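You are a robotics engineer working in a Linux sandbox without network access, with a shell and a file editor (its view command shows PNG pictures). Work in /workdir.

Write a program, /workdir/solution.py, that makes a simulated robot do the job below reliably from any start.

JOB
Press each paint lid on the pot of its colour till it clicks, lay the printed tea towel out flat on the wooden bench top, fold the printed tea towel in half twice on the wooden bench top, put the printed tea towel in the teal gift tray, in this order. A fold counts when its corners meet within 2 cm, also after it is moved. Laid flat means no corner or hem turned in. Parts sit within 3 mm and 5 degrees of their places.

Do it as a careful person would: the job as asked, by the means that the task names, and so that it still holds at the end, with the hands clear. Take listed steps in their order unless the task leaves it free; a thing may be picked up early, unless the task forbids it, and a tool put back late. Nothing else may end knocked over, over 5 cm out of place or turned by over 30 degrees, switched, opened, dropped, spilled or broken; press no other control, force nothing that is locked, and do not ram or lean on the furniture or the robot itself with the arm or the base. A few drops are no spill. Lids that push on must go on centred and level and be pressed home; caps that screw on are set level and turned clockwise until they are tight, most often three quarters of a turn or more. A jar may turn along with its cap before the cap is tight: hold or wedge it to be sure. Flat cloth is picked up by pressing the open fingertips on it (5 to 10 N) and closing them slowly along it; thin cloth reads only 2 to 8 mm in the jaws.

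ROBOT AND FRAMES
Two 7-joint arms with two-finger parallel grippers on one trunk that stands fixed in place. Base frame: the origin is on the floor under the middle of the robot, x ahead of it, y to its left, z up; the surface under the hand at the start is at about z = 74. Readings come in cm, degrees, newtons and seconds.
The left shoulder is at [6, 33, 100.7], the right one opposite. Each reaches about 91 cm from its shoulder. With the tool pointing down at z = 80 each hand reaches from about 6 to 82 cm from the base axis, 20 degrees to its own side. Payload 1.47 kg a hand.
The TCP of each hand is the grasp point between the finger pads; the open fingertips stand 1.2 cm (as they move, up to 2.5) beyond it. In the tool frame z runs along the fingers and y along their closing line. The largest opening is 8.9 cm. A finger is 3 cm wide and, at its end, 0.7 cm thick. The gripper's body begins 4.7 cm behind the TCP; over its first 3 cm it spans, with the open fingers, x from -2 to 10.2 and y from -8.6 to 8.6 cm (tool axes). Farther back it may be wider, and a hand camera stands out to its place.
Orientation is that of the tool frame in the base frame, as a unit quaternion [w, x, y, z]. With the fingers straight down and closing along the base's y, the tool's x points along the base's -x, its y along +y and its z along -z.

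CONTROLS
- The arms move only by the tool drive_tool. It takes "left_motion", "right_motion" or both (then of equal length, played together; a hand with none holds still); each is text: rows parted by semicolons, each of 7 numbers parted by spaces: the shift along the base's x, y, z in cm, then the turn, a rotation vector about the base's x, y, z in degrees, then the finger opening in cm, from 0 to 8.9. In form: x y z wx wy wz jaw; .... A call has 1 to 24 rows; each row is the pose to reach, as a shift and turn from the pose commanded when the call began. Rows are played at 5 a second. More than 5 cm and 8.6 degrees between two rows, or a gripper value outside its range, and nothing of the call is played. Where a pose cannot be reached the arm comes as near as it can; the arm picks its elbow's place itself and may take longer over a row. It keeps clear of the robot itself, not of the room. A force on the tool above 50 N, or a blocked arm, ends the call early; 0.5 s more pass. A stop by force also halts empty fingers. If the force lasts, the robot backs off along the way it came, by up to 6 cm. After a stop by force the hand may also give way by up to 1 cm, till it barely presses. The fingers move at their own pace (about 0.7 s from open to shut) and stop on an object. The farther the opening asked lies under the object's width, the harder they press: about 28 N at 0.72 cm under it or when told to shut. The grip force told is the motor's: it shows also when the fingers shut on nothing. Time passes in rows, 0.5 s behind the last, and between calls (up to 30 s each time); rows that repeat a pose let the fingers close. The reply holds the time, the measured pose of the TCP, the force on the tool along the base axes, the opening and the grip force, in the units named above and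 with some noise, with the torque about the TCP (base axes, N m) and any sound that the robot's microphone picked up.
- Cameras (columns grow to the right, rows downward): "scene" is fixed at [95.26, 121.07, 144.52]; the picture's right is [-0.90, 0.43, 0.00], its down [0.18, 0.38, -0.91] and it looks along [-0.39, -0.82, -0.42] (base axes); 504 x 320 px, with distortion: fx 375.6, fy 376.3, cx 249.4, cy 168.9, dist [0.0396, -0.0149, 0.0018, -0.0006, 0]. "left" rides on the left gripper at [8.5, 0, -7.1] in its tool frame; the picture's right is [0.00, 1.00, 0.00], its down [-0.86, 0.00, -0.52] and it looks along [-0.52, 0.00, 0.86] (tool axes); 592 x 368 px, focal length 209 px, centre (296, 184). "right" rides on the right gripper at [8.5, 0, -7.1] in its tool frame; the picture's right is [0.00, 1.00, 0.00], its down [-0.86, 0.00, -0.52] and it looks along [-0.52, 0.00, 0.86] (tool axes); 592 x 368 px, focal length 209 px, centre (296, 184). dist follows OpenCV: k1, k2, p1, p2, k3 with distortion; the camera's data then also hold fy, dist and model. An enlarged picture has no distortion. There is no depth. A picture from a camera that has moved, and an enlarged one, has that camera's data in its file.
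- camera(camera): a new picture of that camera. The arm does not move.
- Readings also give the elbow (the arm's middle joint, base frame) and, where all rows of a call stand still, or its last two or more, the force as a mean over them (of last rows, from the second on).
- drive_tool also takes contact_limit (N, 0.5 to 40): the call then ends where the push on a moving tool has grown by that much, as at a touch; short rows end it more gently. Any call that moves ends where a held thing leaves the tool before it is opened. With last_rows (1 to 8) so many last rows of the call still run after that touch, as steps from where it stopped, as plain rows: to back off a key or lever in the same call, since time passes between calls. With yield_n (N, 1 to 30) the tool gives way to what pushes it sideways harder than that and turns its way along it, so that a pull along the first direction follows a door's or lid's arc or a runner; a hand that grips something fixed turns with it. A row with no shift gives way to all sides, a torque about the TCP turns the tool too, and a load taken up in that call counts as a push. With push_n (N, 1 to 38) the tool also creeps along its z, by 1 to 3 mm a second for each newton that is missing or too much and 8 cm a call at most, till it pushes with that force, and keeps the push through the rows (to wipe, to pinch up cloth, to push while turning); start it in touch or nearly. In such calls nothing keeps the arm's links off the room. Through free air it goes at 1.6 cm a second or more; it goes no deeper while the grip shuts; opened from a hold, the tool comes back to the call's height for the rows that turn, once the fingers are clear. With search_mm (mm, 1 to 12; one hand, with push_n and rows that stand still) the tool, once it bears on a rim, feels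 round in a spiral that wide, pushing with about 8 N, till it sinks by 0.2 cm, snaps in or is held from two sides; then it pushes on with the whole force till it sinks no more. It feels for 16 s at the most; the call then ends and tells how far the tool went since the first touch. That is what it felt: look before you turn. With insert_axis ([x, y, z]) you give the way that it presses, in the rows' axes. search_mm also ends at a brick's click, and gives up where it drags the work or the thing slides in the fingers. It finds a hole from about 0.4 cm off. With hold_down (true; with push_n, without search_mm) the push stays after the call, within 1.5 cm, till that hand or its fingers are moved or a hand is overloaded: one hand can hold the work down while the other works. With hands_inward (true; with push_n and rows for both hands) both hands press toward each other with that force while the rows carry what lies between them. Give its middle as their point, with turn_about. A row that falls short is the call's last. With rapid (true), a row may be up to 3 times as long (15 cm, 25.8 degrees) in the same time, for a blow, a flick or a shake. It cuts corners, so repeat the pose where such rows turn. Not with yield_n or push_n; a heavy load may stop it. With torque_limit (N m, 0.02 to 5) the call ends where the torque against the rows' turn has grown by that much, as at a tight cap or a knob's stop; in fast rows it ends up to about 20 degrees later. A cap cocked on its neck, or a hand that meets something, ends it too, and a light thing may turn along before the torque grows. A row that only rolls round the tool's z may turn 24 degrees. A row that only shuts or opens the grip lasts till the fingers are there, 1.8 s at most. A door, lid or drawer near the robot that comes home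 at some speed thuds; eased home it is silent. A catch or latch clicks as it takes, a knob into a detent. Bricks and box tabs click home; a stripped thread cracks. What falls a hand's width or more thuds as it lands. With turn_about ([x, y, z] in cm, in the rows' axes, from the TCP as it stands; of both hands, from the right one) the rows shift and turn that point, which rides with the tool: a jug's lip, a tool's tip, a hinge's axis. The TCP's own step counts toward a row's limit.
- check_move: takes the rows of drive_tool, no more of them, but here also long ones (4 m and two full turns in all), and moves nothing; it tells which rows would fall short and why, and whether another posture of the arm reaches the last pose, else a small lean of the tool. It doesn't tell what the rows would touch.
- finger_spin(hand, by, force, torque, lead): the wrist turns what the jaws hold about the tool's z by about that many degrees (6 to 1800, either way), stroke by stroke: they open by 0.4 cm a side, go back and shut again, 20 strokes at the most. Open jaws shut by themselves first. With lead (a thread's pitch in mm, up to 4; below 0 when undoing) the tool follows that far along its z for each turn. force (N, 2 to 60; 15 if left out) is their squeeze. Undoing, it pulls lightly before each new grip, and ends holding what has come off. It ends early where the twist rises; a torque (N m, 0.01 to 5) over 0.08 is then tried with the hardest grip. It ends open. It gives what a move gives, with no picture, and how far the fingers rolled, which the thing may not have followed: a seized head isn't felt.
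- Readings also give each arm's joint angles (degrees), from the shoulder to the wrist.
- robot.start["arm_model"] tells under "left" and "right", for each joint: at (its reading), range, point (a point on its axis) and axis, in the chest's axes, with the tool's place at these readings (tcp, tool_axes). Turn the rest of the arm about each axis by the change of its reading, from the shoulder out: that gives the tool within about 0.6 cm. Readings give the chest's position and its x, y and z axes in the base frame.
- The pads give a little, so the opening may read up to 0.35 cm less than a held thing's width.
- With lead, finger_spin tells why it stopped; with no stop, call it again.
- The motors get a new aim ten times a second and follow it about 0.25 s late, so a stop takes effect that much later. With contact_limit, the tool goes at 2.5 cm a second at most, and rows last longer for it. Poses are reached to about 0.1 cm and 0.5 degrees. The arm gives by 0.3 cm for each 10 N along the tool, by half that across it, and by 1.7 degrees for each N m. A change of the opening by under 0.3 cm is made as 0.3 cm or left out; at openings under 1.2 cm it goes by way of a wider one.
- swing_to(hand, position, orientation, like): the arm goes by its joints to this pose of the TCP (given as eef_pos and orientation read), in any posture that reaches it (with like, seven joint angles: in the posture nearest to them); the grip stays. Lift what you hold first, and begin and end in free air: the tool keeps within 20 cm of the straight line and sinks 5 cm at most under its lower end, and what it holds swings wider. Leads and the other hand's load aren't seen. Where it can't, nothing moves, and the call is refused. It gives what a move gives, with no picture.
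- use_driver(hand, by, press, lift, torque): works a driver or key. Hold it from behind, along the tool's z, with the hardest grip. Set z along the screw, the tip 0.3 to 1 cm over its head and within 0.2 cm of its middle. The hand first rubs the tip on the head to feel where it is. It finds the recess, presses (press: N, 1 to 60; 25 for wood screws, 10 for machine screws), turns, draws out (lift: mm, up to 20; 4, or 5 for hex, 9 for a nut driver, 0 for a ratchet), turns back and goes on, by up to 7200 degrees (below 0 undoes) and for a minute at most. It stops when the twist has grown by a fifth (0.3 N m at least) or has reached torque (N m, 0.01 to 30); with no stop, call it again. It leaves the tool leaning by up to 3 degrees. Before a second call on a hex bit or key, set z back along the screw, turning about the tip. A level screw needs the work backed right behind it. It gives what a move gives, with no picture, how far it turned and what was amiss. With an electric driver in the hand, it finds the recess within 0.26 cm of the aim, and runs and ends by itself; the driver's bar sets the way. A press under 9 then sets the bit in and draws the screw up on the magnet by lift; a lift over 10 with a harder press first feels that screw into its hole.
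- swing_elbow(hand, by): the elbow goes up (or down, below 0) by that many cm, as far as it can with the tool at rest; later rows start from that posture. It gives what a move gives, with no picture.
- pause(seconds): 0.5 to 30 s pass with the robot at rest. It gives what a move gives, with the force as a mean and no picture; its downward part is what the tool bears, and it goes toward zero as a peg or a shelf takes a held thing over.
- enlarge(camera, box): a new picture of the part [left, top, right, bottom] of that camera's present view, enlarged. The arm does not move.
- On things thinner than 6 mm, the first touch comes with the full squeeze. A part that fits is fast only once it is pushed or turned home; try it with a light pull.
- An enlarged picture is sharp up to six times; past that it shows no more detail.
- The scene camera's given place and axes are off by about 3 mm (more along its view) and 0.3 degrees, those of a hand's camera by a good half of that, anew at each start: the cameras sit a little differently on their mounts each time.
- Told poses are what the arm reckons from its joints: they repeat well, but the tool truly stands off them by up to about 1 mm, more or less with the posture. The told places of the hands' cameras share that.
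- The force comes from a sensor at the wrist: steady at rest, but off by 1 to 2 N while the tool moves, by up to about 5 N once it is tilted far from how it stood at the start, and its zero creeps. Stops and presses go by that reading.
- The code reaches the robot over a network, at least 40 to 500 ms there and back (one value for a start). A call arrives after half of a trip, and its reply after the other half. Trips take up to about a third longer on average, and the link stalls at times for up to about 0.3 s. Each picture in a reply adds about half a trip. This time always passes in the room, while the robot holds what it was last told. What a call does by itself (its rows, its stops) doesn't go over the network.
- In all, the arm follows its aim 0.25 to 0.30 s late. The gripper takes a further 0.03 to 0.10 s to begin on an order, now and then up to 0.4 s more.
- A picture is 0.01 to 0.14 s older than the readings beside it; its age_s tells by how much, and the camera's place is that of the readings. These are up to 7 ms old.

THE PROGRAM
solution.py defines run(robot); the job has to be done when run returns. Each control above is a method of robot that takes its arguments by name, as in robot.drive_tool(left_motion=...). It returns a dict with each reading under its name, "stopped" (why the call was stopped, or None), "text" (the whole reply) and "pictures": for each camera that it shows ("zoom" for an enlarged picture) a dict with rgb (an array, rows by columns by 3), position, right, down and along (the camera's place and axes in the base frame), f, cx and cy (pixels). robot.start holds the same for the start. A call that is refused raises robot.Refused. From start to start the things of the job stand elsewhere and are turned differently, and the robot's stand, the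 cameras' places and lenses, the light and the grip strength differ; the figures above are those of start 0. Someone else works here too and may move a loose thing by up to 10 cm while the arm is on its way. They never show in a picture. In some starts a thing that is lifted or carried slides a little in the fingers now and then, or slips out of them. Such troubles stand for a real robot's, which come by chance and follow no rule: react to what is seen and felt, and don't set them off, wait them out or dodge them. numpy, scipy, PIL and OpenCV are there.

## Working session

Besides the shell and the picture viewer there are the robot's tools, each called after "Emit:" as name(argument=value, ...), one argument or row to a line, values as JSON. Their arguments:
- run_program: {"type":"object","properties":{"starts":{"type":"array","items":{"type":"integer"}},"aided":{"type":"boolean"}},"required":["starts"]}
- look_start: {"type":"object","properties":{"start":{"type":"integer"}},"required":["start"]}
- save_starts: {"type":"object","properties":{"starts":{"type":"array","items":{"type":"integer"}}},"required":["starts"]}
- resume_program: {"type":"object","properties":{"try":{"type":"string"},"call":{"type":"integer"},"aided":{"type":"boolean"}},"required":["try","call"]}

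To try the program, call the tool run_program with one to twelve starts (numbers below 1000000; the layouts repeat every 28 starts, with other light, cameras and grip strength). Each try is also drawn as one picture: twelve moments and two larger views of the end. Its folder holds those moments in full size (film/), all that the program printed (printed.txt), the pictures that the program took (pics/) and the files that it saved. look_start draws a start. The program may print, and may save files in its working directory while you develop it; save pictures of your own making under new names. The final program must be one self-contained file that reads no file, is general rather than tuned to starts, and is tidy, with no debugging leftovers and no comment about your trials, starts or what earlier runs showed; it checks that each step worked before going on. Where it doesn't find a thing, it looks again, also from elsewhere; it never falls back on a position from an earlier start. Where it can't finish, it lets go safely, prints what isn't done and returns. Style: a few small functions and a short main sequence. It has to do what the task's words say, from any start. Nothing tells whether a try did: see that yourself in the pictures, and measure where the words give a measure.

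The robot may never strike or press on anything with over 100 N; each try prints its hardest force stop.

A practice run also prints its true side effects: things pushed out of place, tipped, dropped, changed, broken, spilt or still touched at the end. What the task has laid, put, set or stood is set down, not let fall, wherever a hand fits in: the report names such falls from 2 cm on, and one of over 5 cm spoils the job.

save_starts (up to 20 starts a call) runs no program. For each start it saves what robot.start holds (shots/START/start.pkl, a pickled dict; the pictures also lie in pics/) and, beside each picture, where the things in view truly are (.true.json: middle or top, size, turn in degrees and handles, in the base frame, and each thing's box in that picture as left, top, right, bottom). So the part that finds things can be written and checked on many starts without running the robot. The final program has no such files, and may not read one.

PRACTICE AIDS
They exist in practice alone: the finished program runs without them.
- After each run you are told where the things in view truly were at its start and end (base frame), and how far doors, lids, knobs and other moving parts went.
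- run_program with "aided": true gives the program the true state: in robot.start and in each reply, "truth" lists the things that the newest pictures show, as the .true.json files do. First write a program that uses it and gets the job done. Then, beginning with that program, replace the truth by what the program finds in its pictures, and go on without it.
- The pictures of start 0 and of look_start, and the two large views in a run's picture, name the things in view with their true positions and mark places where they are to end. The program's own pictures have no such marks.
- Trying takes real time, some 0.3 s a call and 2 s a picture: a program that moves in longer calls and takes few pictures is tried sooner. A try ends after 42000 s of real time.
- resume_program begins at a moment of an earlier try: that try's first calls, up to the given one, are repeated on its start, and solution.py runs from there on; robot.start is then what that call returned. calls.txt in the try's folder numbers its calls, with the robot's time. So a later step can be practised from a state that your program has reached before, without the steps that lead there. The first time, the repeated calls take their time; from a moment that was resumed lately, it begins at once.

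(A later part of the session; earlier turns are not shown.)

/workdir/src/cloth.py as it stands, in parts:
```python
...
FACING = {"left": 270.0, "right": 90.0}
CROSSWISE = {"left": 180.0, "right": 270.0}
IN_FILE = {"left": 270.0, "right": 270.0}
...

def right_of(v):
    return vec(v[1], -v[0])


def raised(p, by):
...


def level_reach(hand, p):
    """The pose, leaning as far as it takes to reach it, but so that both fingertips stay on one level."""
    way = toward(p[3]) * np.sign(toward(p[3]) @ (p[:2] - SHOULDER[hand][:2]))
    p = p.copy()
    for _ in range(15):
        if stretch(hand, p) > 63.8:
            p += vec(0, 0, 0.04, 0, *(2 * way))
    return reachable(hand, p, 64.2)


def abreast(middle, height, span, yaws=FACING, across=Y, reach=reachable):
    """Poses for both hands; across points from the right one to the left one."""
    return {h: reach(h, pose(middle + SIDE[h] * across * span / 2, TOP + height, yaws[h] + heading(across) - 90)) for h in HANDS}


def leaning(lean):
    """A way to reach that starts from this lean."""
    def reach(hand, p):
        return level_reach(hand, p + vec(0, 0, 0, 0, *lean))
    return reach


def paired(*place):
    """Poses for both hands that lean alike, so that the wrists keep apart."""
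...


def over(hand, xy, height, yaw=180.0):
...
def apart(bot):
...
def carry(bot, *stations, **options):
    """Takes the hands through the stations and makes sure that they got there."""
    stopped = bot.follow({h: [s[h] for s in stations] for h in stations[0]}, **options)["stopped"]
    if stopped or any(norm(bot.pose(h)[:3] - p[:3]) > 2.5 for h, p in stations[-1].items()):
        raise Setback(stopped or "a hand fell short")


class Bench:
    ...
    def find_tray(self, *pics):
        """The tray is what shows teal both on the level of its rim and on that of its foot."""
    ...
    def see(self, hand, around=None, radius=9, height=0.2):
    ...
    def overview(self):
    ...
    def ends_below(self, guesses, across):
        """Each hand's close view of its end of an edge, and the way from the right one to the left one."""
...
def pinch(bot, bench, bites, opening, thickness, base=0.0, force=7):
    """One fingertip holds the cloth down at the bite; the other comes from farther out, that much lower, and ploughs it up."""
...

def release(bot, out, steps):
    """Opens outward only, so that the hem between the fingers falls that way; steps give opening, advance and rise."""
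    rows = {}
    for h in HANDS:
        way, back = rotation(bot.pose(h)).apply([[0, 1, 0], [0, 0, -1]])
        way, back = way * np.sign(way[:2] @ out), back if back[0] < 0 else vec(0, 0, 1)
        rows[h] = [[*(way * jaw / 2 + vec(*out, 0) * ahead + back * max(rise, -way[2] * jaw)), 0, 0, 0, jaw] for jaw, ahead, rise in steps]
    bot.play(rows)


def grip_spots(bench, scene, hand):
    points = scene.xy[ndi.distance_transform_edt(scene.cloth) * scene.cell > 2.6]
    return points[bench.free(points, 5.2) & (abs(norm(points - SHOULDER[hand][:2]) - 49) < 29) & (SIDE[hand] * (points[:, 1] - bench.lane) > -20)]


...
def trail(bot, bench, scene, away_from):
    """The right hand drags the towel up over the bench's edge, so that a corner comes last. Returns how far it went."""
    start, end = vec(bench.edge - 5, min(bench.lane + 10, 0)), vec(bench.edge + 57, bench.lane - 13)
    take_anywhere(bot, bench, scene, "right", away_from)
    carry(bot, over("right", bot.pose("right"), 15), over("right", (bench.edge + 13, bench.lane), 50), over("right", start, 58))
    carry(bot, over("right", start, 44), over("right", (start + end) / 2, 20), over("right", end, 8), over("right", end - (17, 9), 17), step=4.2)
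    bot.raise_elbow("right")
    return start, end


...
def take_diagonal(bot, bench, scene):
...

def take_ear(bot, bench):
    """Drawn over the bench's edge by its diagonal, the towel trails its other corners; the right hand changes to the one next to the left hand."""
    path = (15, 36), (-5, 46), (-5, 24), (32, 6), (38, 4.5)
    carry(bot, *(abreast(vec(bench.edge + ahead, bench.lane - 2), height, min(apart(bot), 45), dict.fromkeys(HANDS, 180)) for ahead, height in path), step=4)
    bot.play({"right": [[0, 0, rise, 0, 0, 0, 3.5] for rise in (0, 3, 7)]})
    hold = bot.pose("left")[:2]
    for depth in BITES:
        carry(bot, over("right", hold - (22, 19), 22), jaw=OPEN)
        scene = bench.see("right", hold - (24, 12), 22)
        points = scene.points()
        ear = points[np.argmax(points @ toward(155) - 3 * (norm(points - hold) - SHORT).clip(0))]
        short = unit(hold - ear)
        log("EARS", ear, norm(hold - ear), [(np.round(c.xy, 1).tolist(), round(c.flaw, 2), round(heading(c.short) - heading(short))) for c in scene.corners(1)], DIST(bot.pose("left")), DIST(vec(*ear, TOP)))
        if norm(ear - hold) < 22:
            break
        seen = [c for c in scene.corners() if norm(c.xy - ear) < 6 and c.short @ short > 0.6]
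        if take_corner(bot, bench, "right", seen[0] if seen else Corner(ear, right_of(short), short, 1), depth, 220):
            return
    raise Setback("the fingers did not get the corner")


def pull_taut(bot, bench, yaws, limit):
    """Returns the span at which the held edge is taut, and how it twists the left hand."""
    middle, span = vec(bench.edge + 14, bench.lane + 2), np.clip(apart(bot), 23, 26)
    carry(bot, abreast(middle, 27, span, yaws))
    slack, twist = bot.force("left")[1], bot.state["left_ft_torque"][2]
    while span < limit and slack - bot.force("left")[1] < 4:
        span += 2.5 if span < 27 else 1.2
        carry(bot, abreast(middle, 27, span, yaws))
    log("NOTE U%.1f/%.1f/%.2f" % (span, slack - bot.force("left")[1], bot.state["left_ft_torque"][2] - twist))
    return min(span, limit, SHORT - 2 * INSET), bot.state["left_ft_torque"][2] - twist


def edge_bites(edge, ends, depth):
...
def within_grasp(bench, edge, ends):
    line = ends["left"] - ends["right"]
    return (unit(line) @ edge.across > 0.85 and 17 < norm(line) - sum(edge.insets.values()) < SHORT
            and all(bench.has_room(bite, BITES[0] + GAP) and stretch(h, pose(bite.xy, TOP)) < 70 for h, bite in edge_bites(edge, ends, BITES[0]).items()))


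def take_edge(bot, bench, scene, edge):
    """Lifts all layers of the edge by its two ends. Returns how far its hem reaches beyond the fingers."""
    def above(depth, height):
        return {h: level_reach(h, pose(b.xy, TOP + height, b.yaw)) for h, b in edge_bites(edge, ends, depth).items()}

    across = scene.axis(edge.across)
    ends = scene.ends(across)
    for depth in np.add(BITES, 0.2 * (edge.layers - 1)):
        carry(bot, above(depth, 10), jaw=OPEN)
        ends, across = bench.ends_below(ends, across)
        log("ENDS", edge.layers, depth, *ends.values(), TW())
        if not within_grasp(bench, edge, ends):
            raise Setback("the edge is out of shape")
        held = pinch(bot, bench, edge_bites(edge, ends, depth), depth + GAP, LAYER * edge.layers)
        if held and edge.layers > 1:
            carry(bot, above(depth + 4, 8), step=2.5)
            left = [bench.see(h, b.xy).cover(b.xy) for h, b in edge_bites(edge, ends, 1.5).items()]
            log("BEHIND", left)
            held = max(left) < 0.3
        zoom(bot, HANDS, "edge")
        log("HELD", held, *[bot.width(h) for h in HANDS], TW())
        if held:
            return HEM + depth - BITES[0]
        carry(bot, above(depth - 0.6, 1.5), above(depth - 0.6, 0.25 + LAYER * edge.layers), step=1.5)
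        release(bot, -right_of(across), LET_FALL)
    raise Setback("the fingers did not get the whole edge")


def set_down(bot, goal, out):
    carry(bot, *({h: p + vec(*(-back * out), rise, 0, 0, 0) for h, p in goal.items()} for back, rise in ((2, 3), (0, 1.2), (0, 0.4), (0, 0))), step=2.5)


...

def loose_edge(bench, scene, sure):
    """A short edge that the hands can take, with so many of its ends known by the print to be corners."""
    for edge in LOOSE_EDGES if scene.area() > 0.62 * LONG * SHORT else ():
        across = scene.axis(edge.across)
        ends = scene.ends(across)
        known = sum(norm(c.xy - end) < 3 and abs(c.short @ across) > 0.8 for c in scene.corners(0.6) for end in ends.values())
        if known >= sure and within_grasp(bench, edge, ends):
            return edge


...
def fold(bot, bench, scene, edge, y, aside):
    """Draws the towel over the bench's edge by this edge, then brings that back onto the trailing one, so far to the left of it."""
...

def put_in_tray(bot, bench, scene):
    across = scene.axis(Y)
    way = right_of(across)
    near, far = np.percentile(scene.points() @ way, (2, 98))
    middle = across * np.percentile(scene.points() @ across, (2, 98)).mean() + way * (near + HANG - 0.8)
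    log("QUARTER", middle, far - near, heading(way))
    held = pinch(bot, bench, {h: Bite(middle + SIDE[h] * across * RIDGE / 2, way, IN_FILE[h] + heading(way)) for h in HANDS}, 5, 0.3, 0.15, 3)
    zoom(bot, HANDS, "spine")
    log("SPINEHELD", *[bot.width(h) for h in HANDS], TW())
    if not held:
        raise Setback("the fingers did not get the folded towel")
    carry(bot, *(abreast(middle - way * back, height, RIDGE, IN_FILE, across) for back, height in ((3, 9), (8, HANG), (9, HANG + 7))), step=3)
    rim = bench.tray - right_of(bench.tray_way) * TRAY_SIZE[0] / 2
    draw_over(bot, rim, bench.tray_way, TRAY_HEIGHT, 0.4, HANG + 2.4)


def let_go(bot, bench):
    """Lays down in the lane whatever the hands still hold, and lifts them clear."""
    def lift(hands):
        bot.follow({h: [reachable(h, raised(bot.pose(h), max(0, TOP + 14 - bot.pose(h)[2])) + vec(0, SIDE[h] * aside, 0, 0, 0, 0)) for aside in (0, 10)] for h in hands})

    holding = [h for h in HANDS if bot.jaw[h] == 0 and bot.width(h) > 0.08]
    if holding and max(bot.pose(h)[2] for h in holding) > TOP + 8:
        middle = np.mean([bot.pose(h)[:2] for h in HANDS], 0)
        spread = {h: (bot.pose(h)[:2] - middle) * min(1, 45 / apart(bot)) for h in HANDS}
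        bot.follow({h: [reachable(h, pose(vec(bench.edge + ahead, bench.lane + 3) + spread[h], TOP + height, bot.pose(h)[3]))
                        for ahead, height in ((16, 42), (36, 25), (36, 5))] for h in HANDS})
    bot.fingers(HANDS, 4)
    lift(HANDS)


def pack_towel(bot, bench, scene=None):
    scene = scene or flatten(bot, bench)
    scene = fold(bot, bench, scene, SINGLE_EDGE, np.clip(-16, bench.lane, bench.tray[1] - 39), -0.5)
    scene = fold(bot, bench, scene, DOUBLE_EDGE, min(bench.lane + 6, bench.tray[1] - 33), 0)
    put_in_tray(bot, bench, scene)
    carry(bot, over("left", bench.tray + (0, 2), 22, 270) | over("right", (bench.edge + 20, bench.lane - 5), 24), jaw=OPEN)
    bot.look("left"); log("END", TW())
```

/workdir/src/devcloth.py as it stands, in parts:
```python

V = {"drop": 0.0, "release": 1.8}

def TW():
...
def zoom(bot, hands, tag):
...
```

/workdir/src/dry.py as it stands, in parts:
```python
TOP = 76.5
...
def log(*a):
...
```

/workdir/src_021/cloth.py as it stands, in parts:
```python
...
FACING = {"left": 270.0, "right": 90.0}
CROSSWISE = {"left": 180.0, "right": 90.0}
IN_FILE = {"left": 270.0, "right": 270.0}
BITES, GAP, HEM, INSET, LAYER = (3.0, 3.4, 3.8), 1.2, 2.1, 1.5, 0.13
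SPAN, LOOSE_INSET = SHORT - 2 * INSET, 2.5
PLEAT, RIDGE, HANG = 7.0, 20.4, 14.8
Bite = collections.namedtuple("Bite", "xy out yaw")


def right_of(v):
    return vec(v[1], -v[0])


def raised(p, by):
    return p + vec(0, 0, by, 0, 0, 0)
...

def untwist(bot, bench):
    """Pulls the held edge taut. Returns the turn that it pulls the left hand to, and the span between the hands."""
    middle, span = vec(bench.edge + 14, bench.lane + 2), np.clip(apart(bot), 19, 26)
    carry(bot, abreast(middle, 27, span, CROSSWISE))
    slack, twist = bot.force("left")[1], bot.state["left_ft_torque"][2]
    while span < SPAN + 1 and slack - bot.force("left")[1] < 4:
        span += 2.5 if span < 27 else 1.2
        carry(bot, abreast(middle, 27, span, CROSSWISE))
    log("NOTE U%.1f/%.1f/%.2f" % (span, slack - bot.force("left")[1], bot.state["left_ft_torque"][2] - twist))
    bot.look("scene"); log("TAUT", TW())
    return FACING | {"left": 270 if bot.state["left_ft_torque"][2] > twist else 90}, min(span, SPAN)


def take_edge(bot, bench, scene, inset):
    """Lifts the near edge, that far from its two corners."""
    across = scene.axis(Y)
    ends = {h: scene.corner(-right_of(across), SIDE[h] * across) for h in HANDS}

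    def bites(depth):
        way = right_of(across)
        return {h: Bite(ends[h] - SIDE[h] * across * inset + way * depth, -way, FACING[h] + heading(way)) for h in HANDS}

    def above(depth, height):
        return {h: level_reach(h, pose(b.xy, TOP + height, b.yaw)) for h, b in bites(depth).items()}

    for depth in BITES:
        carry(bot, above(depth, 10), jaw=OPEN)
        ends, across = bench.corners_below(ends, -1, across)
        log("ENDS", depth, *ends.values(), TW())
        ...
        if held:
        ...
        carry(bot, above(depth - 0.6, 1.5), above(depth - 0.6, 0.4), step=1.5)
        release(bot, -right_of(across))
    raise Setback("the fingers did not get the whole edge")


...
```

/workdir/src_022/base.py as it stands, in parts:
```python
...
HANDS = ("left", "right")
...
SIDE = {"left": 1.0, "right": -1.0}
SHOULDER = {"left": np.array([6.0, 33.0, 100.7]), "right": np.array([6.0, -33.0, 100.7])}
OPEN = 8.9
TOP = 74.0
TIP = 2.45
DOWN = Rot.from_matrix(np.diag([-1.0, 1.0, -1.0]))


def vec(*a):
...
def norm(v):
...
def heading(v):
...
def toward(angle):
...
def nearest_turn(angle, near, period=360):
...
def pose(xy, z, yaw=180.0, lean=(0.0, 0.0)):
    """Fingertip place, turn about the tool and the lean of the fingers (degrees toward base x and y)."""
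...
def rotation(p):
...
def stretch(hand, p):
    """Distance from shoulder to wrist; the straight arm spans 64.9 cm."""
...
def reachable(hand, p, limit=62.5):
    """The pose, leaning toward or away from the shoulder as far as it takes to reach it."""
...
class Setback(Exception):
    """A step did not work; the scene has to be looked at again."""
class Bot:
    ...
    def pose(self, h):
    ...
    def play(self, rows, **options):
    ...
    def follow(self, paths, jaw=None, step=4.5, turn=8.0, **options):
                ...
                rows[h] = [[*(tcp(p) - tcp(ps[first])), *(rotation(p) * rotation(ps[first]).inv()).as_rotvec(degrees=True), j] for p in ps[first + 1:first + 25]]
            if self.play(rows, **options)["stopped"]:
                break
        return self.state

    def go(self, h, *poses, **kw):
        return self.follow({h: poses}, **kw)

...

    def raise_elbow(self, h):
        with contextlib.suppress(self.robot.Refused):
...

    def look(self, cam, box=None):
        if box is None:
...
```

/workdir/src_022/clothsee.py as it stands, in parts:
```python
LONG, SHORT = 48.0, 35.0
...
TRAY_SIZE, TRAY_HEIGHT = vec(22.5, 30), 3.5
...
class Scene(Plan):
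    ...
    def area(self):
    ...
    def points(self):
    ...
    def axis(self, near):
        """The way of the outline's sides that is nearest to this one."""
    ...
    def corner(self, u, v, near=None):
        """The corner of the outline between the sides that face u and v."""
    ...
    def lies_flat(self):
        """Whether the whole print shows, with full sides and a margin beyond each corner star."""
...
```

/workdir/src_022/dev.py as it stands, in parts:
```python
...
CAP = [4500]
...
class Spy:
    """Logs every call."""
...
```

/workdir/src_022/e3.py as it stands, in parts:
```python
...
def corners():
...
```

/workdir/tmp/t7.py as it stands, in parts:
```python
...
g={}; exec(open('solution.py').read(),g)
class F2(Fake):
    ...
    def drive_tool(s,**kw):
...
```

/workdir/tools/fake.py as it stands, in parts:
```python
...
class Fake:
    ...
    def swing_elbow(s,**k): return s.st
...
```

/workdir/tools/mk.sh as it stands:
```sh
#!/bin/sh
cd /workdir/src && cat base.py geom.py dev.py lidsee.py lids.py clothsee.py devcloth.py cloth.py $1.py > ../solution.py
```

```bash
cd /workdir
python - <<'E'
import re
p='/workdir/src/cloth.py'; s=open(p).read()
old=open('/workdir/src_021/cloth.py').read()
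def cut(s,a,b): 
    i=s.index(a); return s[i:s.index(b,i)]
def rep(a,b,new):
    global s
    s=s.replace(cut(s,a,b),new)
def sub(a,b):
    global s
    assert s.count(a)==1,(a,s.count(a)); s=s.replace(a,b)
rep('CROSSWISE =','def right_of','''CROSSWISE = {"left": 180.0, "right": 90.0}
IN_FILE = {"left": 270.0, "right": 270.0}
BITES, GAP, HEM, INSET, LAYER = (3.0, 3.4, 3.8), 1.2, 2.1, 1.5, 0.13
RIDGE = 20.4
LET_FALL = (1.3, 0, 0), (2, 0, 0), (2.7, 0, 0.1), (3.4, 0, 0.3), (3.4, 0, 0.8), (3.4, 0, 2), (3.4, 0, 5)
SMOOTH_OUT = *LET_FALL[:5], (2.4, -2, 0), (2.4, -2, -1.8), (2.4, -1, -2), (2.4, 0.5, -2), (2.4, 2, -2), (2.4, 3, -2.1), (2.4, 3, -1), (2.4, 2, 3.5)
Bite = collections.namedtuple("Bite", "xy out yaw")
Edge = collections.namedtuple("Edge", "across yaws insets layers")
LOOSE_EDGES = [Edge(across, yaws, {"left": 2.5, "right": 2.5}, 1) for across, yaws in ((Y, FACING), (toward(22), IN_FILE))]
DOUBLE_EDGE = Edge(X, IN_FILE, {"left": 3.5, "right": 1.8}, 2)


''')
rep('def level_reach','def abreast','''def level_reach(hand, p, limit=63.8):
    """The pose, leaning as far as it takes to reach it, but so that both fingertips stay on one level."""
    way = toward(p[3]) * np.sign(toward(p[3]) @ (p[:2] - SHOULDER[hand][:2]))
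    p = p.copy()
    for _ in range(15):
        if stretch(hand, p) > limit:
            p += vec(0, 0, 0.04, 0, *(2 * way))
    return reachable(hand, p, limit + 0.4)


''')
sub('''        return level_reach(hand, p + vec(0, 0, 0, 0, *lean))''','''        return level_reach(hand, p + vec(0, 0, 0, 0, *lean), 61.8)''')
rep('def release','def grip_spots','''def release(bot, out, steps=LET_FALL):
    """Opens outward only, so that the hem between the fingers falls that way; steps give opening, advance and rise."""
    rows = {}
    for h in HANDS:
        way = rotation(bot.pose(h)).apply([0, 1, 0])
        rows[h] = [[*(way * np.sign(way[:2] @ out) * jaw / 2 + vec(*(out * ahead), rise)), 0, 0, 0, jaw] for jaw, ahead, rise in steps]
    bot.play(rows)


''')
rep('def take_ear','def pull_taut',cut(old,'def take_ear','def untwist'))
sub('''stretch(h, pose(bite.xy, TOP)) < 70 for''','''23.5 < norm(bite.xy - SHOULDER[h][:2]) < 77 for''')
sub('release(bot, -right_of(across), LET_FALL)\n    raise','release(bot, -right_of(across))\n    raise')
rep('def set_down','def loose_edge','''def draw_up(bot, bench, tail, length, *grip):
    """Draws the towel that hangs in front of the bench up over its edge, till its lower end lies at tail."""
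    way, inset = right_of(grip[-1]), tail[0] - bench.edge
    path = (-5 - inset, 0.8), (0.3 * length - inset, 0.42), (0.84 * length, 0.4)
    carry(bot, *(abreast(tail + way * ahead, share * length, *grip) for ahead, share in path), step=1.6 + length / 22)


def comb_out(bot, bench, yaws, span):
    """Hangs the towel in front of the bench, lays it down at full length and strokes its far hem flat."""
    def slanted(hand, p):
        ahead = vec(*(4.5 * way), 0, 0, 0, 0)
        p = reachable(hand, p + ahead + vec(0, 0, 0, 0, *(V["slant"] * way)), 63.5) - ahead
        return raised(p, abs(rotation(p).as_matrix()[2, :2]) @ (1.5, 0.7))

    length, tail = LONG - HEM, vec(max(bench.edge + 3.5, 28), bench.lane)
    too_far = norm(tail + (LONG, span / 2) - SHOULDER["left"][:2]) - 80
    tail[1] += np.clip(2 * too_far, 0, 3)
    way = toward(np.clip(1.5 * (too_far - 3), 0, 6))
    grip = span, yaws, -right_of(way)
    front = tail - way * (tail[0] - bench.edge + 5)
    carry(bot, abreast(front + (15, 2), 30, span - 1, {h: (bot.pose(h)[3] + yaws[h]) / 2 for h in HANDS}), abreast(front, LONG + 2, *grip))
    draw_up(bot, bench, tail, length, *grip)
    carry(bot, abreast(tail + way * (length - 4), 8, *grip), abreast(tail + way * (length - 1.2), 2.3, *grip, slanted), step=2.5)
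    release(bot, way, SMOOTH_OUT)
    zoom(bot, HANDS, "far")
    log("COMBED", tail, TW())


''')
rep('def loose_edge','def let_go','''def loose_edge(bench, scene):
    """A short edge that the hands can take, with an end that the print shows to be a corner."""
    for edge in LOOSE_EDGES if scene.area() > 0.62 * LONG * SHORT else ():
        across = scene.axis(edge.across)
        ends = scene.ends(across)
        known = any(norm(c.xy - end) < 3 and abs(c.short @ across) > 0.8 for c in scene.corners(0.6) for end in ends.values())
        if known and within_grasp(bench, edge, ends):
            return edge


def flatten(bot, bench):
    passes = 0
    for turn in range(10):
        scene = bench.overview()
        edge = passes < 3 and loose_edge(bench, scene)
        log("VIEW_flat", turn, scene.lies_flat(), edge and heading(edge.across), scene.cloth.sum() * 0.04 / 1680, TW(), [(np.round(c.xy, 1).tolist(), round(c.flaw, 2)) for c in scene.corners(1)])
        if scene.lies_flat():
            return scene
        LATE(bot)
        passes = passes + 1 if edge else 0
        if edge:
            take_edge(bot, bench, scene, edge)
            comb_out(bot, bench, edge.yaws, pull_taut(bot, bench, edge.yaws, SHORT - sum(edge.insets.values()))[0])
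        else:
            take_diagonal(bot, bench, scene)
            take_ear(bot, bench)
            span, twist = pull_taut(bot, bench, CROSSWISE, SHORT - 2)
            comb_out(bot, bench, FACING | {"left": 90 if twist < 0 and span > 25 else 270}, span)
    raise Setback("the towel does not lie flat")


def hang_up(bot, bench, y, length, yaws):
    """Lifts the towel clear and takes it in front of the bench, turned along its edge. Returns the span between the hands."""
    left, right = (bot.pose(h)[:2] for h in HANDS)
    middle, angle, span = (left + right) / 2, heading(left - right), apart(bot)
    trip = vec(bench.edge - 5, y) - middle
    carry(bot, *(paired(middle + trip * k, length + 2 + 2 * k, span, yaws, toward(angle + (90 - angle) * k)) for k in np.linspace(0, 1, 6)), step=3.5)
    bot.look("scene"); log("HANG", TW())
    return span


def folded(bot, bench, middle, size):
    """The view of the towel, which has to have about this size."""
    carry(bot, bench.post | over("right", middle, 22), jaw=OPEN)
    bench.find_tray(bot.look("left"))
    scene = bench.see("right", height=0.5)
    log("FOLDED", vec(*cv2.minAreaRect(np.float32(scene.points()))[1]), scene.area(), TW())
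    return scene


def first_fold(bot, bench, scene):
    """Pinches up the towel's middle line, so that its halves hang together, and lays them down as one."""
    middle, across, span, length = scene.points().mean(0), scene.axis(Y), SHORT - 4.5, LONG / 2 - 2
    way = right_of(across)
    carry(bot, abreast(middle, 13, span, FACING, across), jaw=OPEN)
    views = [bench.see(h, middle + SIDE[h] * across * 14, 14, LAYER) for h in HANDS]
    offsets = [nearest_turn((np.vstack([v.stars, v.hearts]) - middle) @ way, 0, LONG / 9) for v in views]
    log("MIDDLE", middle, heading(way), *offsets, TW())
    middle += way * np.mean([np.percentile(o, (30, 50, 70)) for o in offsets])
    held = pinch(bot, bench, {h: Bite(middle + SIDE[h] * across * span / 2, 0 * way, FACING[h] + heading(way)) for h in HANDS}, 4, 0)
    zoom(bot, HANDS, "tent")
    log("TENT", middle, *[bot.width(h) for h in HANDS], TW())
    if not held:
        raise Setback("the fingers did not get the towel's middle")
    tail = vec(max(bench.edge + 6, 30), np.clip(-16, bench.lane, bench.tray[1] - 39))
    grip = hang_up(bot, bench, tail[1], length, FACING), FACING, Y
    draw_up(bot, bench, tail, length, *grip)
    carry(bot, abreast(tail + X * (length - 0.5), 1.8, *grip), step=2.5)
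    release(bot, X)
    return folded(bot, bench, tail + X * LONG / 4, (LONG / 2, SHORT))


def second_fold(bot, bench, scene):
    """Draws the towel over the bench's edge by one side, then brings that side back onto the trailing one."""
    hem = take_edge(bot, bench, scene, DOUBLE_EDGE)
    tail = vec(max(bench.edge + 6, 30), min(bench.lane + 6, bench.tray[1] - 33))
    span = hang_up(bot, bench, tail[1], SHORT - hem, IN_FILE)
    draw_up(bot, bench, tail, SHORT - hem, span, IN_FILE, Y)
    carry(bot, abreast(tail + X * 15, 13, span, IN_FILE), step=2.8)
    width = span + sum(DOUBLE_EDGE.insets.values())
    ends, across = bench.ends_below({h: tail + SIDE[h] * Y * width / 2 for h in HANDS}, Y)
    log("TAILS", tail, *ends.values(), width, TW())
    if abs(norm(ends["left"] - ends["right"]) - width) > 3:
        raise Setback("the lower half is out of shape")
    middle, way = edge_bites(DOUBLE_EDGE, ends, hem)["right"].xy + across * span / 2, right_of(across)
    path = (6, 7), (2, 3 + V["drop"] / 2), (0.3, V["drop"] + 0.7), (0, V["drop"])
    carry(bot, *(abreast(middle + way * back, height, span, IN_FILE, across, level_reach) for back, height in path), step=2.5)
    zoom(bot, HANDS, "down")
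    log("DOWN", *[bot.pose(h)[:2] for h in HANDS], TW())
    release(bot, -way)
    carry(bot, abreast(middle, 10, span, IN_FILE, across), jaw=OPEN)
    after, _ = bench.ends_below(ends, across)
    log("LAID", *after.values(), TW())
    return folded(bot, bench, tail + X * SHORT / 4, (SHORT / 2, LONG / 2))


def put_in_tray(bot, bench, scene):
    """Lifts the folded towel by its last fold, draws it over the tray's near wall and lays it down inside."""
    across, hang = scene.axis(Y), V["hang"]
    way = right_of(across)
    near, far = np.percentile(scene.points() @ way, (2, 99.5))
    middle = across * np.percentile(scene.points() @ across, (2, 98)).mean() + way * (near + hang)
    log("QUARTER", middle, far - near, heading(way))
    bites = {h: Bite(middle + SIDE[h] * across * RIDGE / 2, way, IN_FILE[h] + heading(way)) for h in HANDS}
    held = pinch(bot, bench, bites, min(far - near - hang + 2.2, 8.5), 3.5 * LAYER)
    zoom(bot, HANDS, "spine")
    log("SPINEHELD", *[bot.width(h) for h in HANDS], TW())
    if not held:
        raise Setback("the fingers did not get the folded towel")
    carry(bot, *(abreast(middle - way * back, height, RIDGE, IN_FILE, across) for back, height in ((3, 0.65 * hang), (7, hang), (8, hang + 8))), step=3)
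    way = right_of(bench.tray_way)
    rim, radius = bench.tray - way * TRAY_SIZE[0] / 2, hang - 2
    path = [(-3, TRAY_HEIGHT + hang + 3), (-3, TRAY_HEIGHT + radius), *(toward(a) * radius + (0, TRAY_HEIGHT) for a in (90, 60, 30)),
            (hang + 1.2, 4.6), (hang + 2.2, 3.4), (hang + 2.2, 2.2)]
    stations = [abreast(rim + way * ahead, height, RIDGE, IN_FILE, bench.tray_way, leaning(-10 * way)) for ahead, height in path]
    carry(bot, stations[0], step=3.5)
    bot.look("scene"); log("HUNG", TW())
    carry(bot, *stations[1:], step=2.5)
    bot.look("left"); log("DOWN", TW())
    release(bot, way)


''')
sub('''    holding = [h for h in HANDS if bot.jaw''','''    for h in HANDS:
        bot.relax(h)
    holding = [h for h in HANDS if bot.jaw''')
rep('    scene = fold(bot, bench, scene, SINGLE','    put_in_tray(bot, bench, scene)\n    carry','''    scene = first_fold(bot, bench, scene)
    scene = second_fold(bot, bench, scene)
''')
s=s.replace('bot.raise_elbow(','bot.relax(')
open(p,'w').write(s)

p='/workdir/src/base.py'; s=open(p).read()
rep('    def raise_elbow','    def look','''    def relax(self, h):
        """Brings the elbow up, and back if it has bent through the straight posture."""
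        joints = vec(*self.state[h + "_joint angles"])
        with contextlib.suppress(self.robot.Refused):
            if joints[3] > STRAIGHT:
                like = joints - (joints[3] - STRAIGHT) * vec(0, 1.1, 0, 2, 0, 0.9, 0)
                self.state = self.robot.swing_to(hand=h, position=self.state[h + "_eef_pos"], orientation=self.state[h + "_orientation"], like=like.tolist())
            self.state = self.robot.swing_elbow(hand=h, by=15)

''')
sub('TIP = 2.45\n','TIP = 2.45\nSTRAIGHT = 157.0\n')
sub('''            if self.play(rows, **options)["stopped"]:
''','''            if self.play(rows, **options)["stopped"] or self.misses({h: ps[:first + 25][-1] for h, ps in dense.items()}):
''')
sub('''    def go(self''','''    def misses(self, poses):
        return any(norm(self.pose(h)[:3] - p[:3]) > 2.5 for h, p in poses.items())

    def go(self''')
open(p,'w').write(s)
p='/workdir/src/cloth.py'; s=open(p).read()
sub('''any(norm(bot.pose(h)[:3] - p[:3]) > 2.5 for h, p in stations[-1].items())''','bot.misses(stations[-1])')
open(p,'w').write(s)
p='/workdir/src/devcloth.py'; s=open(p).read()
sub('V = {"drop": 0.0, "release": 1.8}','V = {"drop": 1.8, "hang": 13.4, "slant": 15}')
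s+='''

def LATE(bot):
    if _time.time() - getattr(bot.robot, "t0", 1e18) > CAP[0] - 1500:
        raise TimeoutError("late")
'''
open(p,'w').write(s)
E
grep -n "raise_elbow" src/lids.py src/dry.py; cat src/dry.py tmp/t7.py tools/fake.py
```

```text
TOP = 76.5
W = {}
_log = log
_init = Plan.__init__
Bot.width = lambda self, h: 0.4
zoom = lambda *a: None


def fake_look(self, cam, box=None):
    if cam == "scene":
        return None
    p = self.pose(cam); R = rotation(p)
    return dict(position=tcp(p) + R.apply([8.5, 0, -7.1]), right=R.apply([0, 1, 0]), down=R.apply([-.856, 0, -.517]), along=R.apply([-.517, 0, .856]), f=209, cx=296, cy=184, rgb=np.zeros((240, 592, 3), np.uint8))


Bot.look = fake_look


def paint(self, pic, z, low, high, cell):
    _init(self, pic, z, low, high, cell)
    xy = self.xy; rgb = self.rgb
    rgb[:] = 60
    rgb[xy[..., 0] > W["xn"]] = (140, 110, 88)
    rgb[(abs(xy - W["tray"]) < TRAY_SIZE / 2).all(-1)] = (20, 130, 140)
    o, u, v, a, b = W["towel"]
    q = (xy - o) @ np.array([u, v]).T
    m = (q > 0).all(-1) & (q < (a, b)).all(-1)
    rgb[m] = 235
    rgb[m & (norm((q - STARS[0] + (5.33, 3.5)) % (10.67, 7) - (5.33, 3.5)) < 1.2)] = (50, 80, 190)
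    rgb[m & (norm((q - HEARTS[0] + (5.33, 3.5)) % (10.67, 7) - (5.33, 3.5)) < 1.2) & (q[..., 1] > 3) & (q[..., 1] < 32)] = (200, 50, 50)
    rgb[~self.seen] = 0


Plan.__init__ = paint


def log(*a):
    _log(*a)
    b = W.get("bench"); k = str(a[0])
    if k.startswith("#") and b:
        _log("    elbows", b.bot.state["left_elbow"], b.bot.state["right_elbow"], b.bot.state["left_joint angles"], b.bot.state["right_joint angles"])
    if k == "PRESS":
        W["n"] += 1
        if W["n"] == 1:
            W["towel"] = vec(b.edge + 24, b.lane + 2), toward(25), toward(115), 33, 14
        if W["n"] == 2:
            W["towel"] = vec(b.edge + 16, b.lane - 5), toward(-20), toward(70), 33, 14
        if W["n"] == 3:
            s = 1 if START % 2 else -1
            W["towel"] = vec(b.edge + 7, min(b.lane + 10, 0) - 4), toward(-20 - 36 * s), toward(-20 + 54 * s), 30, 20
        if W["n"] == 4:
            W["towel"] = vec(b.edge + 12, b.lane + 1), toward(-54), toward(36), 30, 30
        if W["n"] == 5:
            W["towel"] = vec(max(b.edge + 4, 27), b.lane - 17.5), X, Y, 40, 35
            if START > 0 and START % 2:
                W["towel"] = vec(b.edge + 18, b.lane + 18), -Y, X, 42, 35
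        if W["n"] == 6:
            W["towel"] = vec(max(b.edge + 3, 26), b.lane - 17.5), X, Y, 49, 35.4
        if W["n"] == 7:
            W["towel"] = vec(max(b.edge + 6, 30), np.clip(-16, b.lane, b.tray[1] - 39) - 17.5), X, Y, 24, 35
        if W["n"] == 8:
            W["towel"] = W["towel"][:4] + (28,)
    if k == "HANG" and W["n"] == 8:
        W["towel"] = vec(max(b.edge + 6, 30), min(b.lane + 6, b.tray[1] - 33) - 12), X, Y, 17.5, 24


def run(robot):
    try:
        bot = Bot(Spy(robot))
        W.update(xn=TRUTH["wooden bench top"]["top"][0] - 40, tray=vec(*TRUTH["towel tray"]["top"][:2]), n=0)
        W["towel"] = vec(*TRUTH["printed tea towel"]["centre"][:2]) - (10, 7), X, Y, 20, 14
        W["bench"] = bench = Bench(bot)
        log("BENCH", bench.edge, bench.lane, bench.tray, bench.tray_way)
        bot.go("right", pose((38, -46), 114, 340), pose((58, bench.lane - 36), 85, 180))
        pack_towel(bot, bench)
        log("DONE")
    except Exception:
        log(_tb.format_exc())

wood_colour = lambda pic: (np.log(145 / 93), np.log(93))
Scene.lies_flat = lambda self: self.area() > 1600
# offline rehearsal with IK check of every row
import sys; sys.path.insert(0,'tools')
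from fake import *
import ik as K
g={}; exec(open('solution.py').read(),g)
class F2(Fake):
    q={'left':None,'right':None}
    def drive_tool(s,**kw):
        st=Fake.drive_tool(s,**kw); b=g['Bot'].__new__(g['Bot']); b.state=st
        for h in ('left','right'):
            if h+'_motion' in kw and kw[h+'_motion'].count(';')>1:
                p=b.pose(h); q,e=K.ik(h,p)
                rel=p[3]-g['heading'](p[:3]-g['SHOULDER'][h])
                if e>0.3 or not 10<rel<350: print('IKWARN',h,p.round(1),round(e,1),round(rel))
        return st
g['run'](F2(int(sys.argv[1])))
"""Kinematic stand-in for the robot: catches coding slips and row-limit refusals before a real try."""
import sys; sys.path.insert(0,'/workdir/tools')
from common import *
from scipy.spatial.transform import Rotation as Rot
class Fake:
    class Refused(Exception): pass
    def __init__(s,k):
        s.start=start(k); s.start['truth']=list(truth(k).values()); s.st=dict(s.start); s.t=0
    def drive_tool(s,**kw):
        st=dict(s.st); lim=3 if kw.get('rapid') else 1
        for h in('left','right'):
            if h+'_motion' not in kw: continue
            rows=np.array([[float(v) for v in r.split()] for r in kw[h+'_motion'].split(';')])
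            assert len(rows)<=24 and rows[:,6].min()>=0 and rows[:,6].max()<=8.9
            pr=np.zeros(7)
            for r in rows:
                assert np.linalg.norm(r[:3]-pr[:3])<=5*lim,(h,r,pr)
                assert np.degrees((Rot.from_rotvec(r[3:6],degrees=True)*Rot.from_rotvec(pr[3:6],degrees=True).inv()).magnitude())<=8.6*lim,(h,r,pr)
                j=list(st[h+'_joint angles']); j[6]+=(1 if h=='left' else -1)*(Rot.from_rotvec(r[3:6],degrees=True)*Rot.from_rotvec(pr[3:6],degrees=True).inv()).as_rotvec(degrees=True)[2]; st[h+'_joint angles']=j
                pr=r
            st[h+'_eef_pos']=list(np.array(st[h+'_eef_pos'])+pr[:3])
            w,x,y,z=st[h+'_orientation']; q=(Rot.from_rotvec(pr[3:6],degrees=True)*Rot.from_quat([x,y,z,w])).as_quat(); st[h+'_orientation']=[q[3],*q[:3]]
            st[h+'_width']=max(pr[6],0.3)
        s.t+=len(rows)*.2+.8; st['time_s']=s.t; s.st=st
        return st
    def swing_elbow(s,**k): return s.st
    def _pic(s,camera):
        return dict(s.start['pictures'][camera])
    def camera(s,camera): return {'pictures':{camera:s._pic(camera)}}
    def enlarge(s,camera,box): return {'pictures':{'zoom':s._pic(camera)}}
```

```bash
cd /workdir && python - <<'E'
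p='tmp/t7.py'; s=open(p).read()
s=s.replace('''        st=Fake.drive_tool(s,**kw); b=''','''        st0=s.st
        for h in ('left','right'):
            if h+'_motion' in kw:
                rs=kw[h+'_motion'].split(';'); m=0
                for i in range(1,len(rs)+1):
                    t=s.t; b=g['Bot'].__new__(g['Bot']); b.state=Fake.drive_tool(s,**{h+'_motion':';'.join(rs[:i])}); s.st=st0; s.t=t
                    m=max(m,g['stretch'](h,b.pose(h)))
                if m>64.35: print('STRETCHWARN',h,round(m,2),b.pose(h).round(1))
        st=Fake.drive_tool(s,**kw); b=''')
open(p,'w').write(s)
E
tools/mk.sh dry; for k in 18 7 13 25 2 1; do echo == $k; python tmp/t7.py $k > tmp/o$k.txt; grep -E "WARN|DONE|Error|Setback|File|COMBED" tmp/o$k.txt | cut -c1-150; done; grep -B5 -m1 COMBED tmp/o18.txt | grep -v elbows | cut -c1-200
```

```text
== 18
COMBED [35.9, -23.3] TW (79.5 23.2 0.1) (72.5 25.7 0.1) (74.6 20.3 0.8) (77.9 23.3 1.2) xy 7.4 xyz 7.4 open 0.21 top 6.3
COMBED [35.9, -23.3] TW (79.5 23.2 0.1) (72.5 25.7 0.1) (74.6 20.3 0.8) (77.9 23.3 1.2) xy 7.4 xyz 7.4 open 0.21 top 6.3
DONE
== 7
COMBED [30.9, -24.9] TW (73.3 24.8 0.1) (66.1 23.2 0.1) (70.7 19.8 0.8) (71.8 24.1 1.3) xy 7.4 xyz 7.4 open 0.21 top 6.3
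COMBED [30.9, -24.9] TW (73.3 24.8 0.1) (66.1 23.2 0.1) (70.7 19.8 0.8) (71.8 24.1 1.3) xy 7.4 xyz 7.4 open 0.21 top 6.3
DONE
== 13
COMBED [28.0, 0.0] TW (66.8 48.2 0.1) (59.8 46.0 0.1) (64.6 42.9 0.8) (65.5 47.3 1.3) xy 7.3 xyz 7.3 open 0.21 top 6.3
COMBED [28.0, 0.0] TW (66.8 48.2 0.1) (59.8 46.0 0.1) (64.6 42.9 0.8) (65.5 47.3 1.3) xy 7.3 xyz 7.3 open 0.21 top 6.3
DONE
== 25
COMBED [35.9, -1.37] TW (81.1 53.1 0.1) (73.6 52.7 0.1) (77.7 48.5 0.8) (79.5 52.5 1.3) xy 7.5 xyz 7.5 open 0.21 top 6.3
COMBED [35.9, -0.89] TW (81.1 53.1 0.1) (73.6 52.7 0.1) (77.7 48.5 0.8) (79.5 52.5 1.3) xy 7.5 xyz 7.5 open 0.21 top 6.3
DONE
== 2
COMBED [28.0, -21.75] TW (70.3 28.4 0.1) (63.1 30.4 0.1) (65.6 25.1 0.8) (68.6 28.4 1.2) xy 7.5 xyz 7.5 open 0.21 top 6.3
COMBED [28.0, -20.76] TW (70.3 28.4 0.1) (63.1 30.4 0.1) (65.6 25.1 0.8) (68.6 28.4 1.2) xy 7.5 xyz 7.5 open 0.21 top 6.3
DONE
== 1
COMBED [35.9, -8.5] TW (81.7 43.6 0.1) (74.3 42.7 0.1) (78.6 38.8 0.8) (80.2 42.9 1.3) xy 7.5 xyz 7.5 open 0.21 top 6.3
COMBED [35.9, -8.5] TW (81.7 43.6 0.1) (74.3 42.7 0.1) (78.6 38.8 0.8) (80.2 42.9 1.3) xy 7.5 xyz 7.5 open 0.21 top 6.3
DONE
#78 [11] t=177.0  l n=8 [78.68, -2.72, 79.46, 276.0, 34.93, -7.57] F[0.0, 0.0, 0.0] w0.40 j7=143 | r n=8 [82.03, -34.54, 79.1, 96.0, 22.92, 1.46] F[0.0, 0.0, 0.0] w0.40 j7=21 |   
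#79 [11] t=180.4  l n=13 [81.66, -2.34, 83.63, 276.0, 34.93, -7.57] F[0.0, 0.0, 0.0] w0.40 j7=143 | r n=13 [85.12, -34.21, 83.07, 96.0, 22.92, 1.46] F[0.0, 0.0, 0.0] w0.40 j7=21 |   
COMBED [35.9, -23.3] TW (79.5 23.2 0.1) (72.5 25.7 0.1) (74.6 20.3 0.8) (77.9 23.3 1.2) xy 7.4 xyz 7.4 open 0.21 top 6.3
```

```bash
cd /workdir && sed -i 's/np.clip(2 \* too_far, 0, 3)/np.clip(too_far, 0, 2)/; s/np.clip(1.5 \* (too_far - 3), 0, 6)/np.clip(1.5 * (too_far - 4), 0, 4.5)/' src/cloth.py && cat > src/e17.py <<'E'


def run(robot):
    try:
        bot = Bot(Spy(robot))
        bot.go("left", pose((80, 12), 88, 90, (25, -5)))
        for k in range(4):
            bot.go("left", pose((88 + k, 12), 88, 90, (25, -5)))
            log(bot.state["left_joint angles"])
            bot.go("left", pose((70, 12), 90, 120, (15, -5)))
            log(bot.state["left_joint angles"])
            if bot.state["left_joint angles"][3] > 157:
                break
        bot.relax("left")
        log(bot.state["left_joint angles"])
        bot.go("left", pose((60, 12), 95, 180))
        log(bot.state["left_joint angles"])
    except Exception:
        log(_tb.format_exc())
E
tools/mk.sh e17
```

```text
(no output)
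```

Emit:
run_program(
  starts=[107],
  aided=true,
)

```text
start 107: the program ran to its end; ended at 24 s after 11 calls; force stops 0; side effects: none; picture: runs/023_start107/film.png
truly, at the start (base frame, cm): red paint lid middle [34.1, -30.6, 74.6], turned -122.0 degrees; yellow paint lid middle [61.5, -52.7, 74.6], turned 114.0 degrees; green paint lid middle [35.0, -50.6, 74.6], turned 73.0 degrees; blue paint lid middle [46.6, -18.7, 74.6], turned -142.0 degrees; orange paint lid middle [56.1, -43.9, 75.4], turned -118.0 degrees; black paint lid middle [43.1, -27.7, 74.6], turned 113.0 degrees; printed tea towel middle [73.0, 44.3, 76.0], its own corners [[79.6, 48.8, 74.1], [72.4, 50.7, 74.1], [74.9, 45.4, 74.8], [77.9, 48.8, 75.3]], 21% lying open; wooden bench top top [72.3, -2.8, 74.0], turned 90.0 degrees; towel tray top [46.0, 36.8, 74.4], turned -87.0 degrees; teal gift tray middle [46.0, 36.8, 75.7], turned -87.0 degrees; lid board middle [46.3, -39.8, 74.4], turned -90.0 degrees; paint set middle [65.3, -38.8, 76.1], turned -90.0 degrees
truly, at the end (base frame, cm): red paint lid middle [34.1, -30.6, 74.6], turned -122.0 degrees; yellow paint lid middle [61.5, -52.7, 74.6], turned 114.0 degrees; green paint lid middle [35.0, -50.6, 74.6], turned 73.0 degrees; blue paint lid middle [46.6, -18.7, 74.6], turned -142.0 degrees; orange paint lid middle [56.1, -43.9, 75.4], turned -118.0 degrees; black paint lid middle [43.1, -27.7, 74.6], turned 113.0 degrees; printed tea towel middle [73.0, 44.3, 76.0], its own corners [[79.6, 48.8, 74.1], [72.4, 50.7, 74.1], [74.9, 45.4, 74.8], [77.9, 48.8, 75.3]], 21% lying open; wooden bench top top [72.3, -2.8, 74.0], turned 90.0 degrees; towel tray top [46.0, 36.8, 74.4], turned -87.0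 degrees; teal gift tray middle [46.0, 36.8, 75.7], turned -87.0 degrees; lid board middle [46.3, -39.8, 74.4], turned -90.0 degrees; paint set middle [65.3, -38.8, 76.1], turned -90.0 degrees
```

```bash
cd /workdir && cut -c1-260 runs/023*/log.txt
```

```text
#1 [12] t=3.9  l n=12 [80.04, 11.95, 88.14, 89.83, 24.9, -4.85] F[-0.3, 0.7, 0.3] w8.88 j7=-85 |   
#2 [17] t=5.4  l n=2 [86.2, 12.12, 87.91, 90.08, 25.09, -5.13] F[-0.3, 0.6, 0.0] w8.88 j7=-78 |   ['left hand out of reach, approached as far as the arm can: row 2 (row 2: the arm is stretched; short by 1.8 cm and 0.0 degrees)']
[18.8, 74.3, -21.7, 20.5, 20.9, 61.0, -78.6]
#3 [26] t=8.1  l n=4 [70.05, 11.93, 89.95, 120.19, 14.74, -5.03] F[-0.5, 0.4, 0.0] w8.88 j7=-52 |   
[38.3, 32.0, -25.4, 88.5, 18.1, 47.5, -52.3]
#4 [33] t=10.1  l n=5 [85.36, 12.09, 88.38, 95.3, 23.36, -5.21] F[-0.1, 0.5, 0.3] w8.88 j7=-71 |   ['left hand out of reach, approached as far as the arm can: row 5 (row 5: the arm is stretched; short by 3.5 cm and 6.0 degrees)']
[17.3, 74.4, -14.6, 18.1, 14.0, 64.2, -71.9]
#5 [39] t=12.1  l n=4 [70.02, 12.01, 89.97, 120.19, 15.05, -4.94] F[-0.3, 0.2, -0.3] w8.88 j7=-49 |   
[33.2, 30.6, -18.8, 89.2, 13.0, 46.3, -49.4]
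#6 [44] t=13.9  l n=5 [85.0, 12.03, 88.49, 97.36, 22.47, -5.01] F[-0.2, 0.3, 0.1] w8.88 j7=-69 |   ['left hand out of reach, approached as far as the arm can: row 4 (row 4: the arm is stretched; short by 1.0 cm and 1.0 degrees)']
[16.9, 73.4, -10.8, 19.1, 10.0, 64.8, -69.1]
#7 [51] t=15.9  l n=4 [70.07, 12.04, 90.02, 120.04, 15.15, -5.02] F[-0.3, 0.3, 0.2] w8.88 j7=-46 |   
[26.6, 29.6, -10.6, 89.6, 7.4, 45.4, -46.2]
#8 [58] t=18.4  l n=5 [84.81, 12.04, 88.57, 98.94, 22.22, -4.73] F[-0.4, 0.4, 0.1] w8.88 j7=-66 |   ['left hand out of reach, approached as far as the arm can: row 4 (row 4: the arm is stretched; short by 2.0 cm and 3.0 degrees)']
[16.4, 69.6, -5.1, 25.5, 3.9, 62.3, -66.7]
#9 [65] t=20.0  l n=4 [69.91, 11.98, 90.11, 119.88, 15.38, -5.32] F[0.1, 0.5, -0.2] w8.88 j7=-46 |   
[27.1, 29.1, -11.0, 90.2, 7.9, 45.0, -46.7]
#10 [68] t=21.0 swing_elbow l n=1 [69.95, 11.96, 90.08, 119.72, 15.19, -5.23] F[-0.1, 0.2, 0.0] w8.88 j7=-46 | {'hand': 'left', 'by': 15}  ['left hand out of reach, approached as far as the arm can: row 1']
[26.9, 29.4, -10.9, 89.8, 7.9, 45.4, -46.8]
#11 [75] t=23.5  l n=8 [60.0, 11.99, 95.03, 180.46, -0.23, -0.0] F[0.0, 0.0, -0.3] w8.88 j7=16 |   
[37.5, 22.4, -20.2, 87.7, 8.0, 71.5, 16.6]
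```

```bash
cd /workdir && python - <<'E'
p='src/base.py'; s=open(p).read()
s=s.replace('STRAIGHT = 157.0','STRAIGHT = 23.0').replace('joints[3] > STRAIGHT','joints[3] < STRAIGHT').replace('joints - (joints[3] - STRAIGHT) * vec(0, 1.1, 0, 2, 0, 0.9, 0)','joints + (STRAIGHT - joints[3]) * vec(0, -1.1, 0, 2, 0, -0.9, 0)')
open(p,'w').write(s)
E
cat > src/e17.py <<'E'


def run(robot):
    try:
        bot = Bot(Spy(robot))
        bot.go("left", pose((76, 12.4), 88, 90, (19.3, -5.3)), pose((82.2, 12.4), 77, 90, (19.3, -5.3)))
        for k in range(4):
            bot.go("left", pose((84.3 + 0.15 * k, 12.5), 76.2, 90, (19.3, -5.3)), pose((82.7, 13), 80, 90, (19.3, -5.3)), step=0.4)
            log(bot.state["left_joint angles"])
            if bot.state["left_joint angles"][3] < 20:
                break
        bot.go("left", pose((70, 12), 90, 120, (15, -5)))
        log(bot.state["left_joint angles"])
        bot.relax("left")
        log(bot.state["left_joint angles"])
        bot.go("left", pose((60, 12), 95, 180))
        log(bot.state["left_joint angles"])
    except Exception:
        log(_tb.format_exc())
E
tools/mk.sh e17
```

```text
(no output)
```

Emit:
run_program(
  starts=[107],
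  aided=true,
)

```text
start 107: the program ran to its end; ended at 30 s after 8 calls; force stops 0; side effects: none; picture: runs/024_start107/film.png
truly, at the start (base frame, cm): red paint lid middle [34.1, -30.6, 74.6], turned -122.0 degrees; yellow paint lid middle [61.5, -52.7, 74.6], turned 114.0 degrees; green paint lid middle [35.0, -50.6, 74.6], turned 73.0 degrees; blue paint lid middle [46.6, -18.7, 74.6], turned -142.0 degrees; orange paint lid middle [56.1, -43.9, 75.4], turned -118.0 degrees; black paint lid middle [43.1, -27.7, 74.6], turned 113.0 degrees; printed tea towel middle [73.0, 44.3, 76.0], its own corners [[79.6, 48.8, 74.1], [72.4, 50.7, 74.1], [74.9, 45.4, 74.8], [77.9, 48.8, 75.3]], 21% lying open; wooden bench top top [72.3, -2.8, 74.0], turned 90.0 degrees; towel tray top [46.0, 36.8, 74.4], turned -87.0 degrees; teal gift tray middle [46.0, 36.8, 75.7], turned -87.0 degrees; lid board middle [46.3, -39.8, 74.4], turned -90.0 degrees; paint set middle [65.3, -38.8, 76.1], turned -90.0 degrees
truly, at the end (base frame, cm): red paint lid middle [34.1, -30.6, 74.6], turned -122.0 degrees; yellow paint lid middle [61.5, -52.7, 74.6], turned 114.0 degrees; green paint lid middle [35.0, -50.6, 74.6], turned 73.0 degrees; blue paint lid middle [46.6, -18.7, 74.6], turned -142.0 degrees; orange paint lid middle [56.1, -43.9, 75.4], turned -118.0 degrees; black paint lid middle [43.1, -27.7, 74.6], turned 113.0 degrees; printed tea towel middle [73.0, 44.3, 76.0], its own corners [[79.6, 48.8, 74.1], [72.4, 50.7, 74.1], [74.9, 45.4, 74.8], [77.9, 48.8, 75.3]], 21% lying open; wooden bench top top [72.3, -2.8, 74.0], turned 90.0 degrees; towel tray top [46.0, 36.8, 74.4], turned -87.0 degrees; teal gift tray middle [46.0, 36.8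, 75.7], turned -87.0 degrees; lid board middle [46.3, -39.8, 74.4], turned -90.0 degrees; paint set middle [65.3, -38.8, 76.1], turned -90.0 degrees
```

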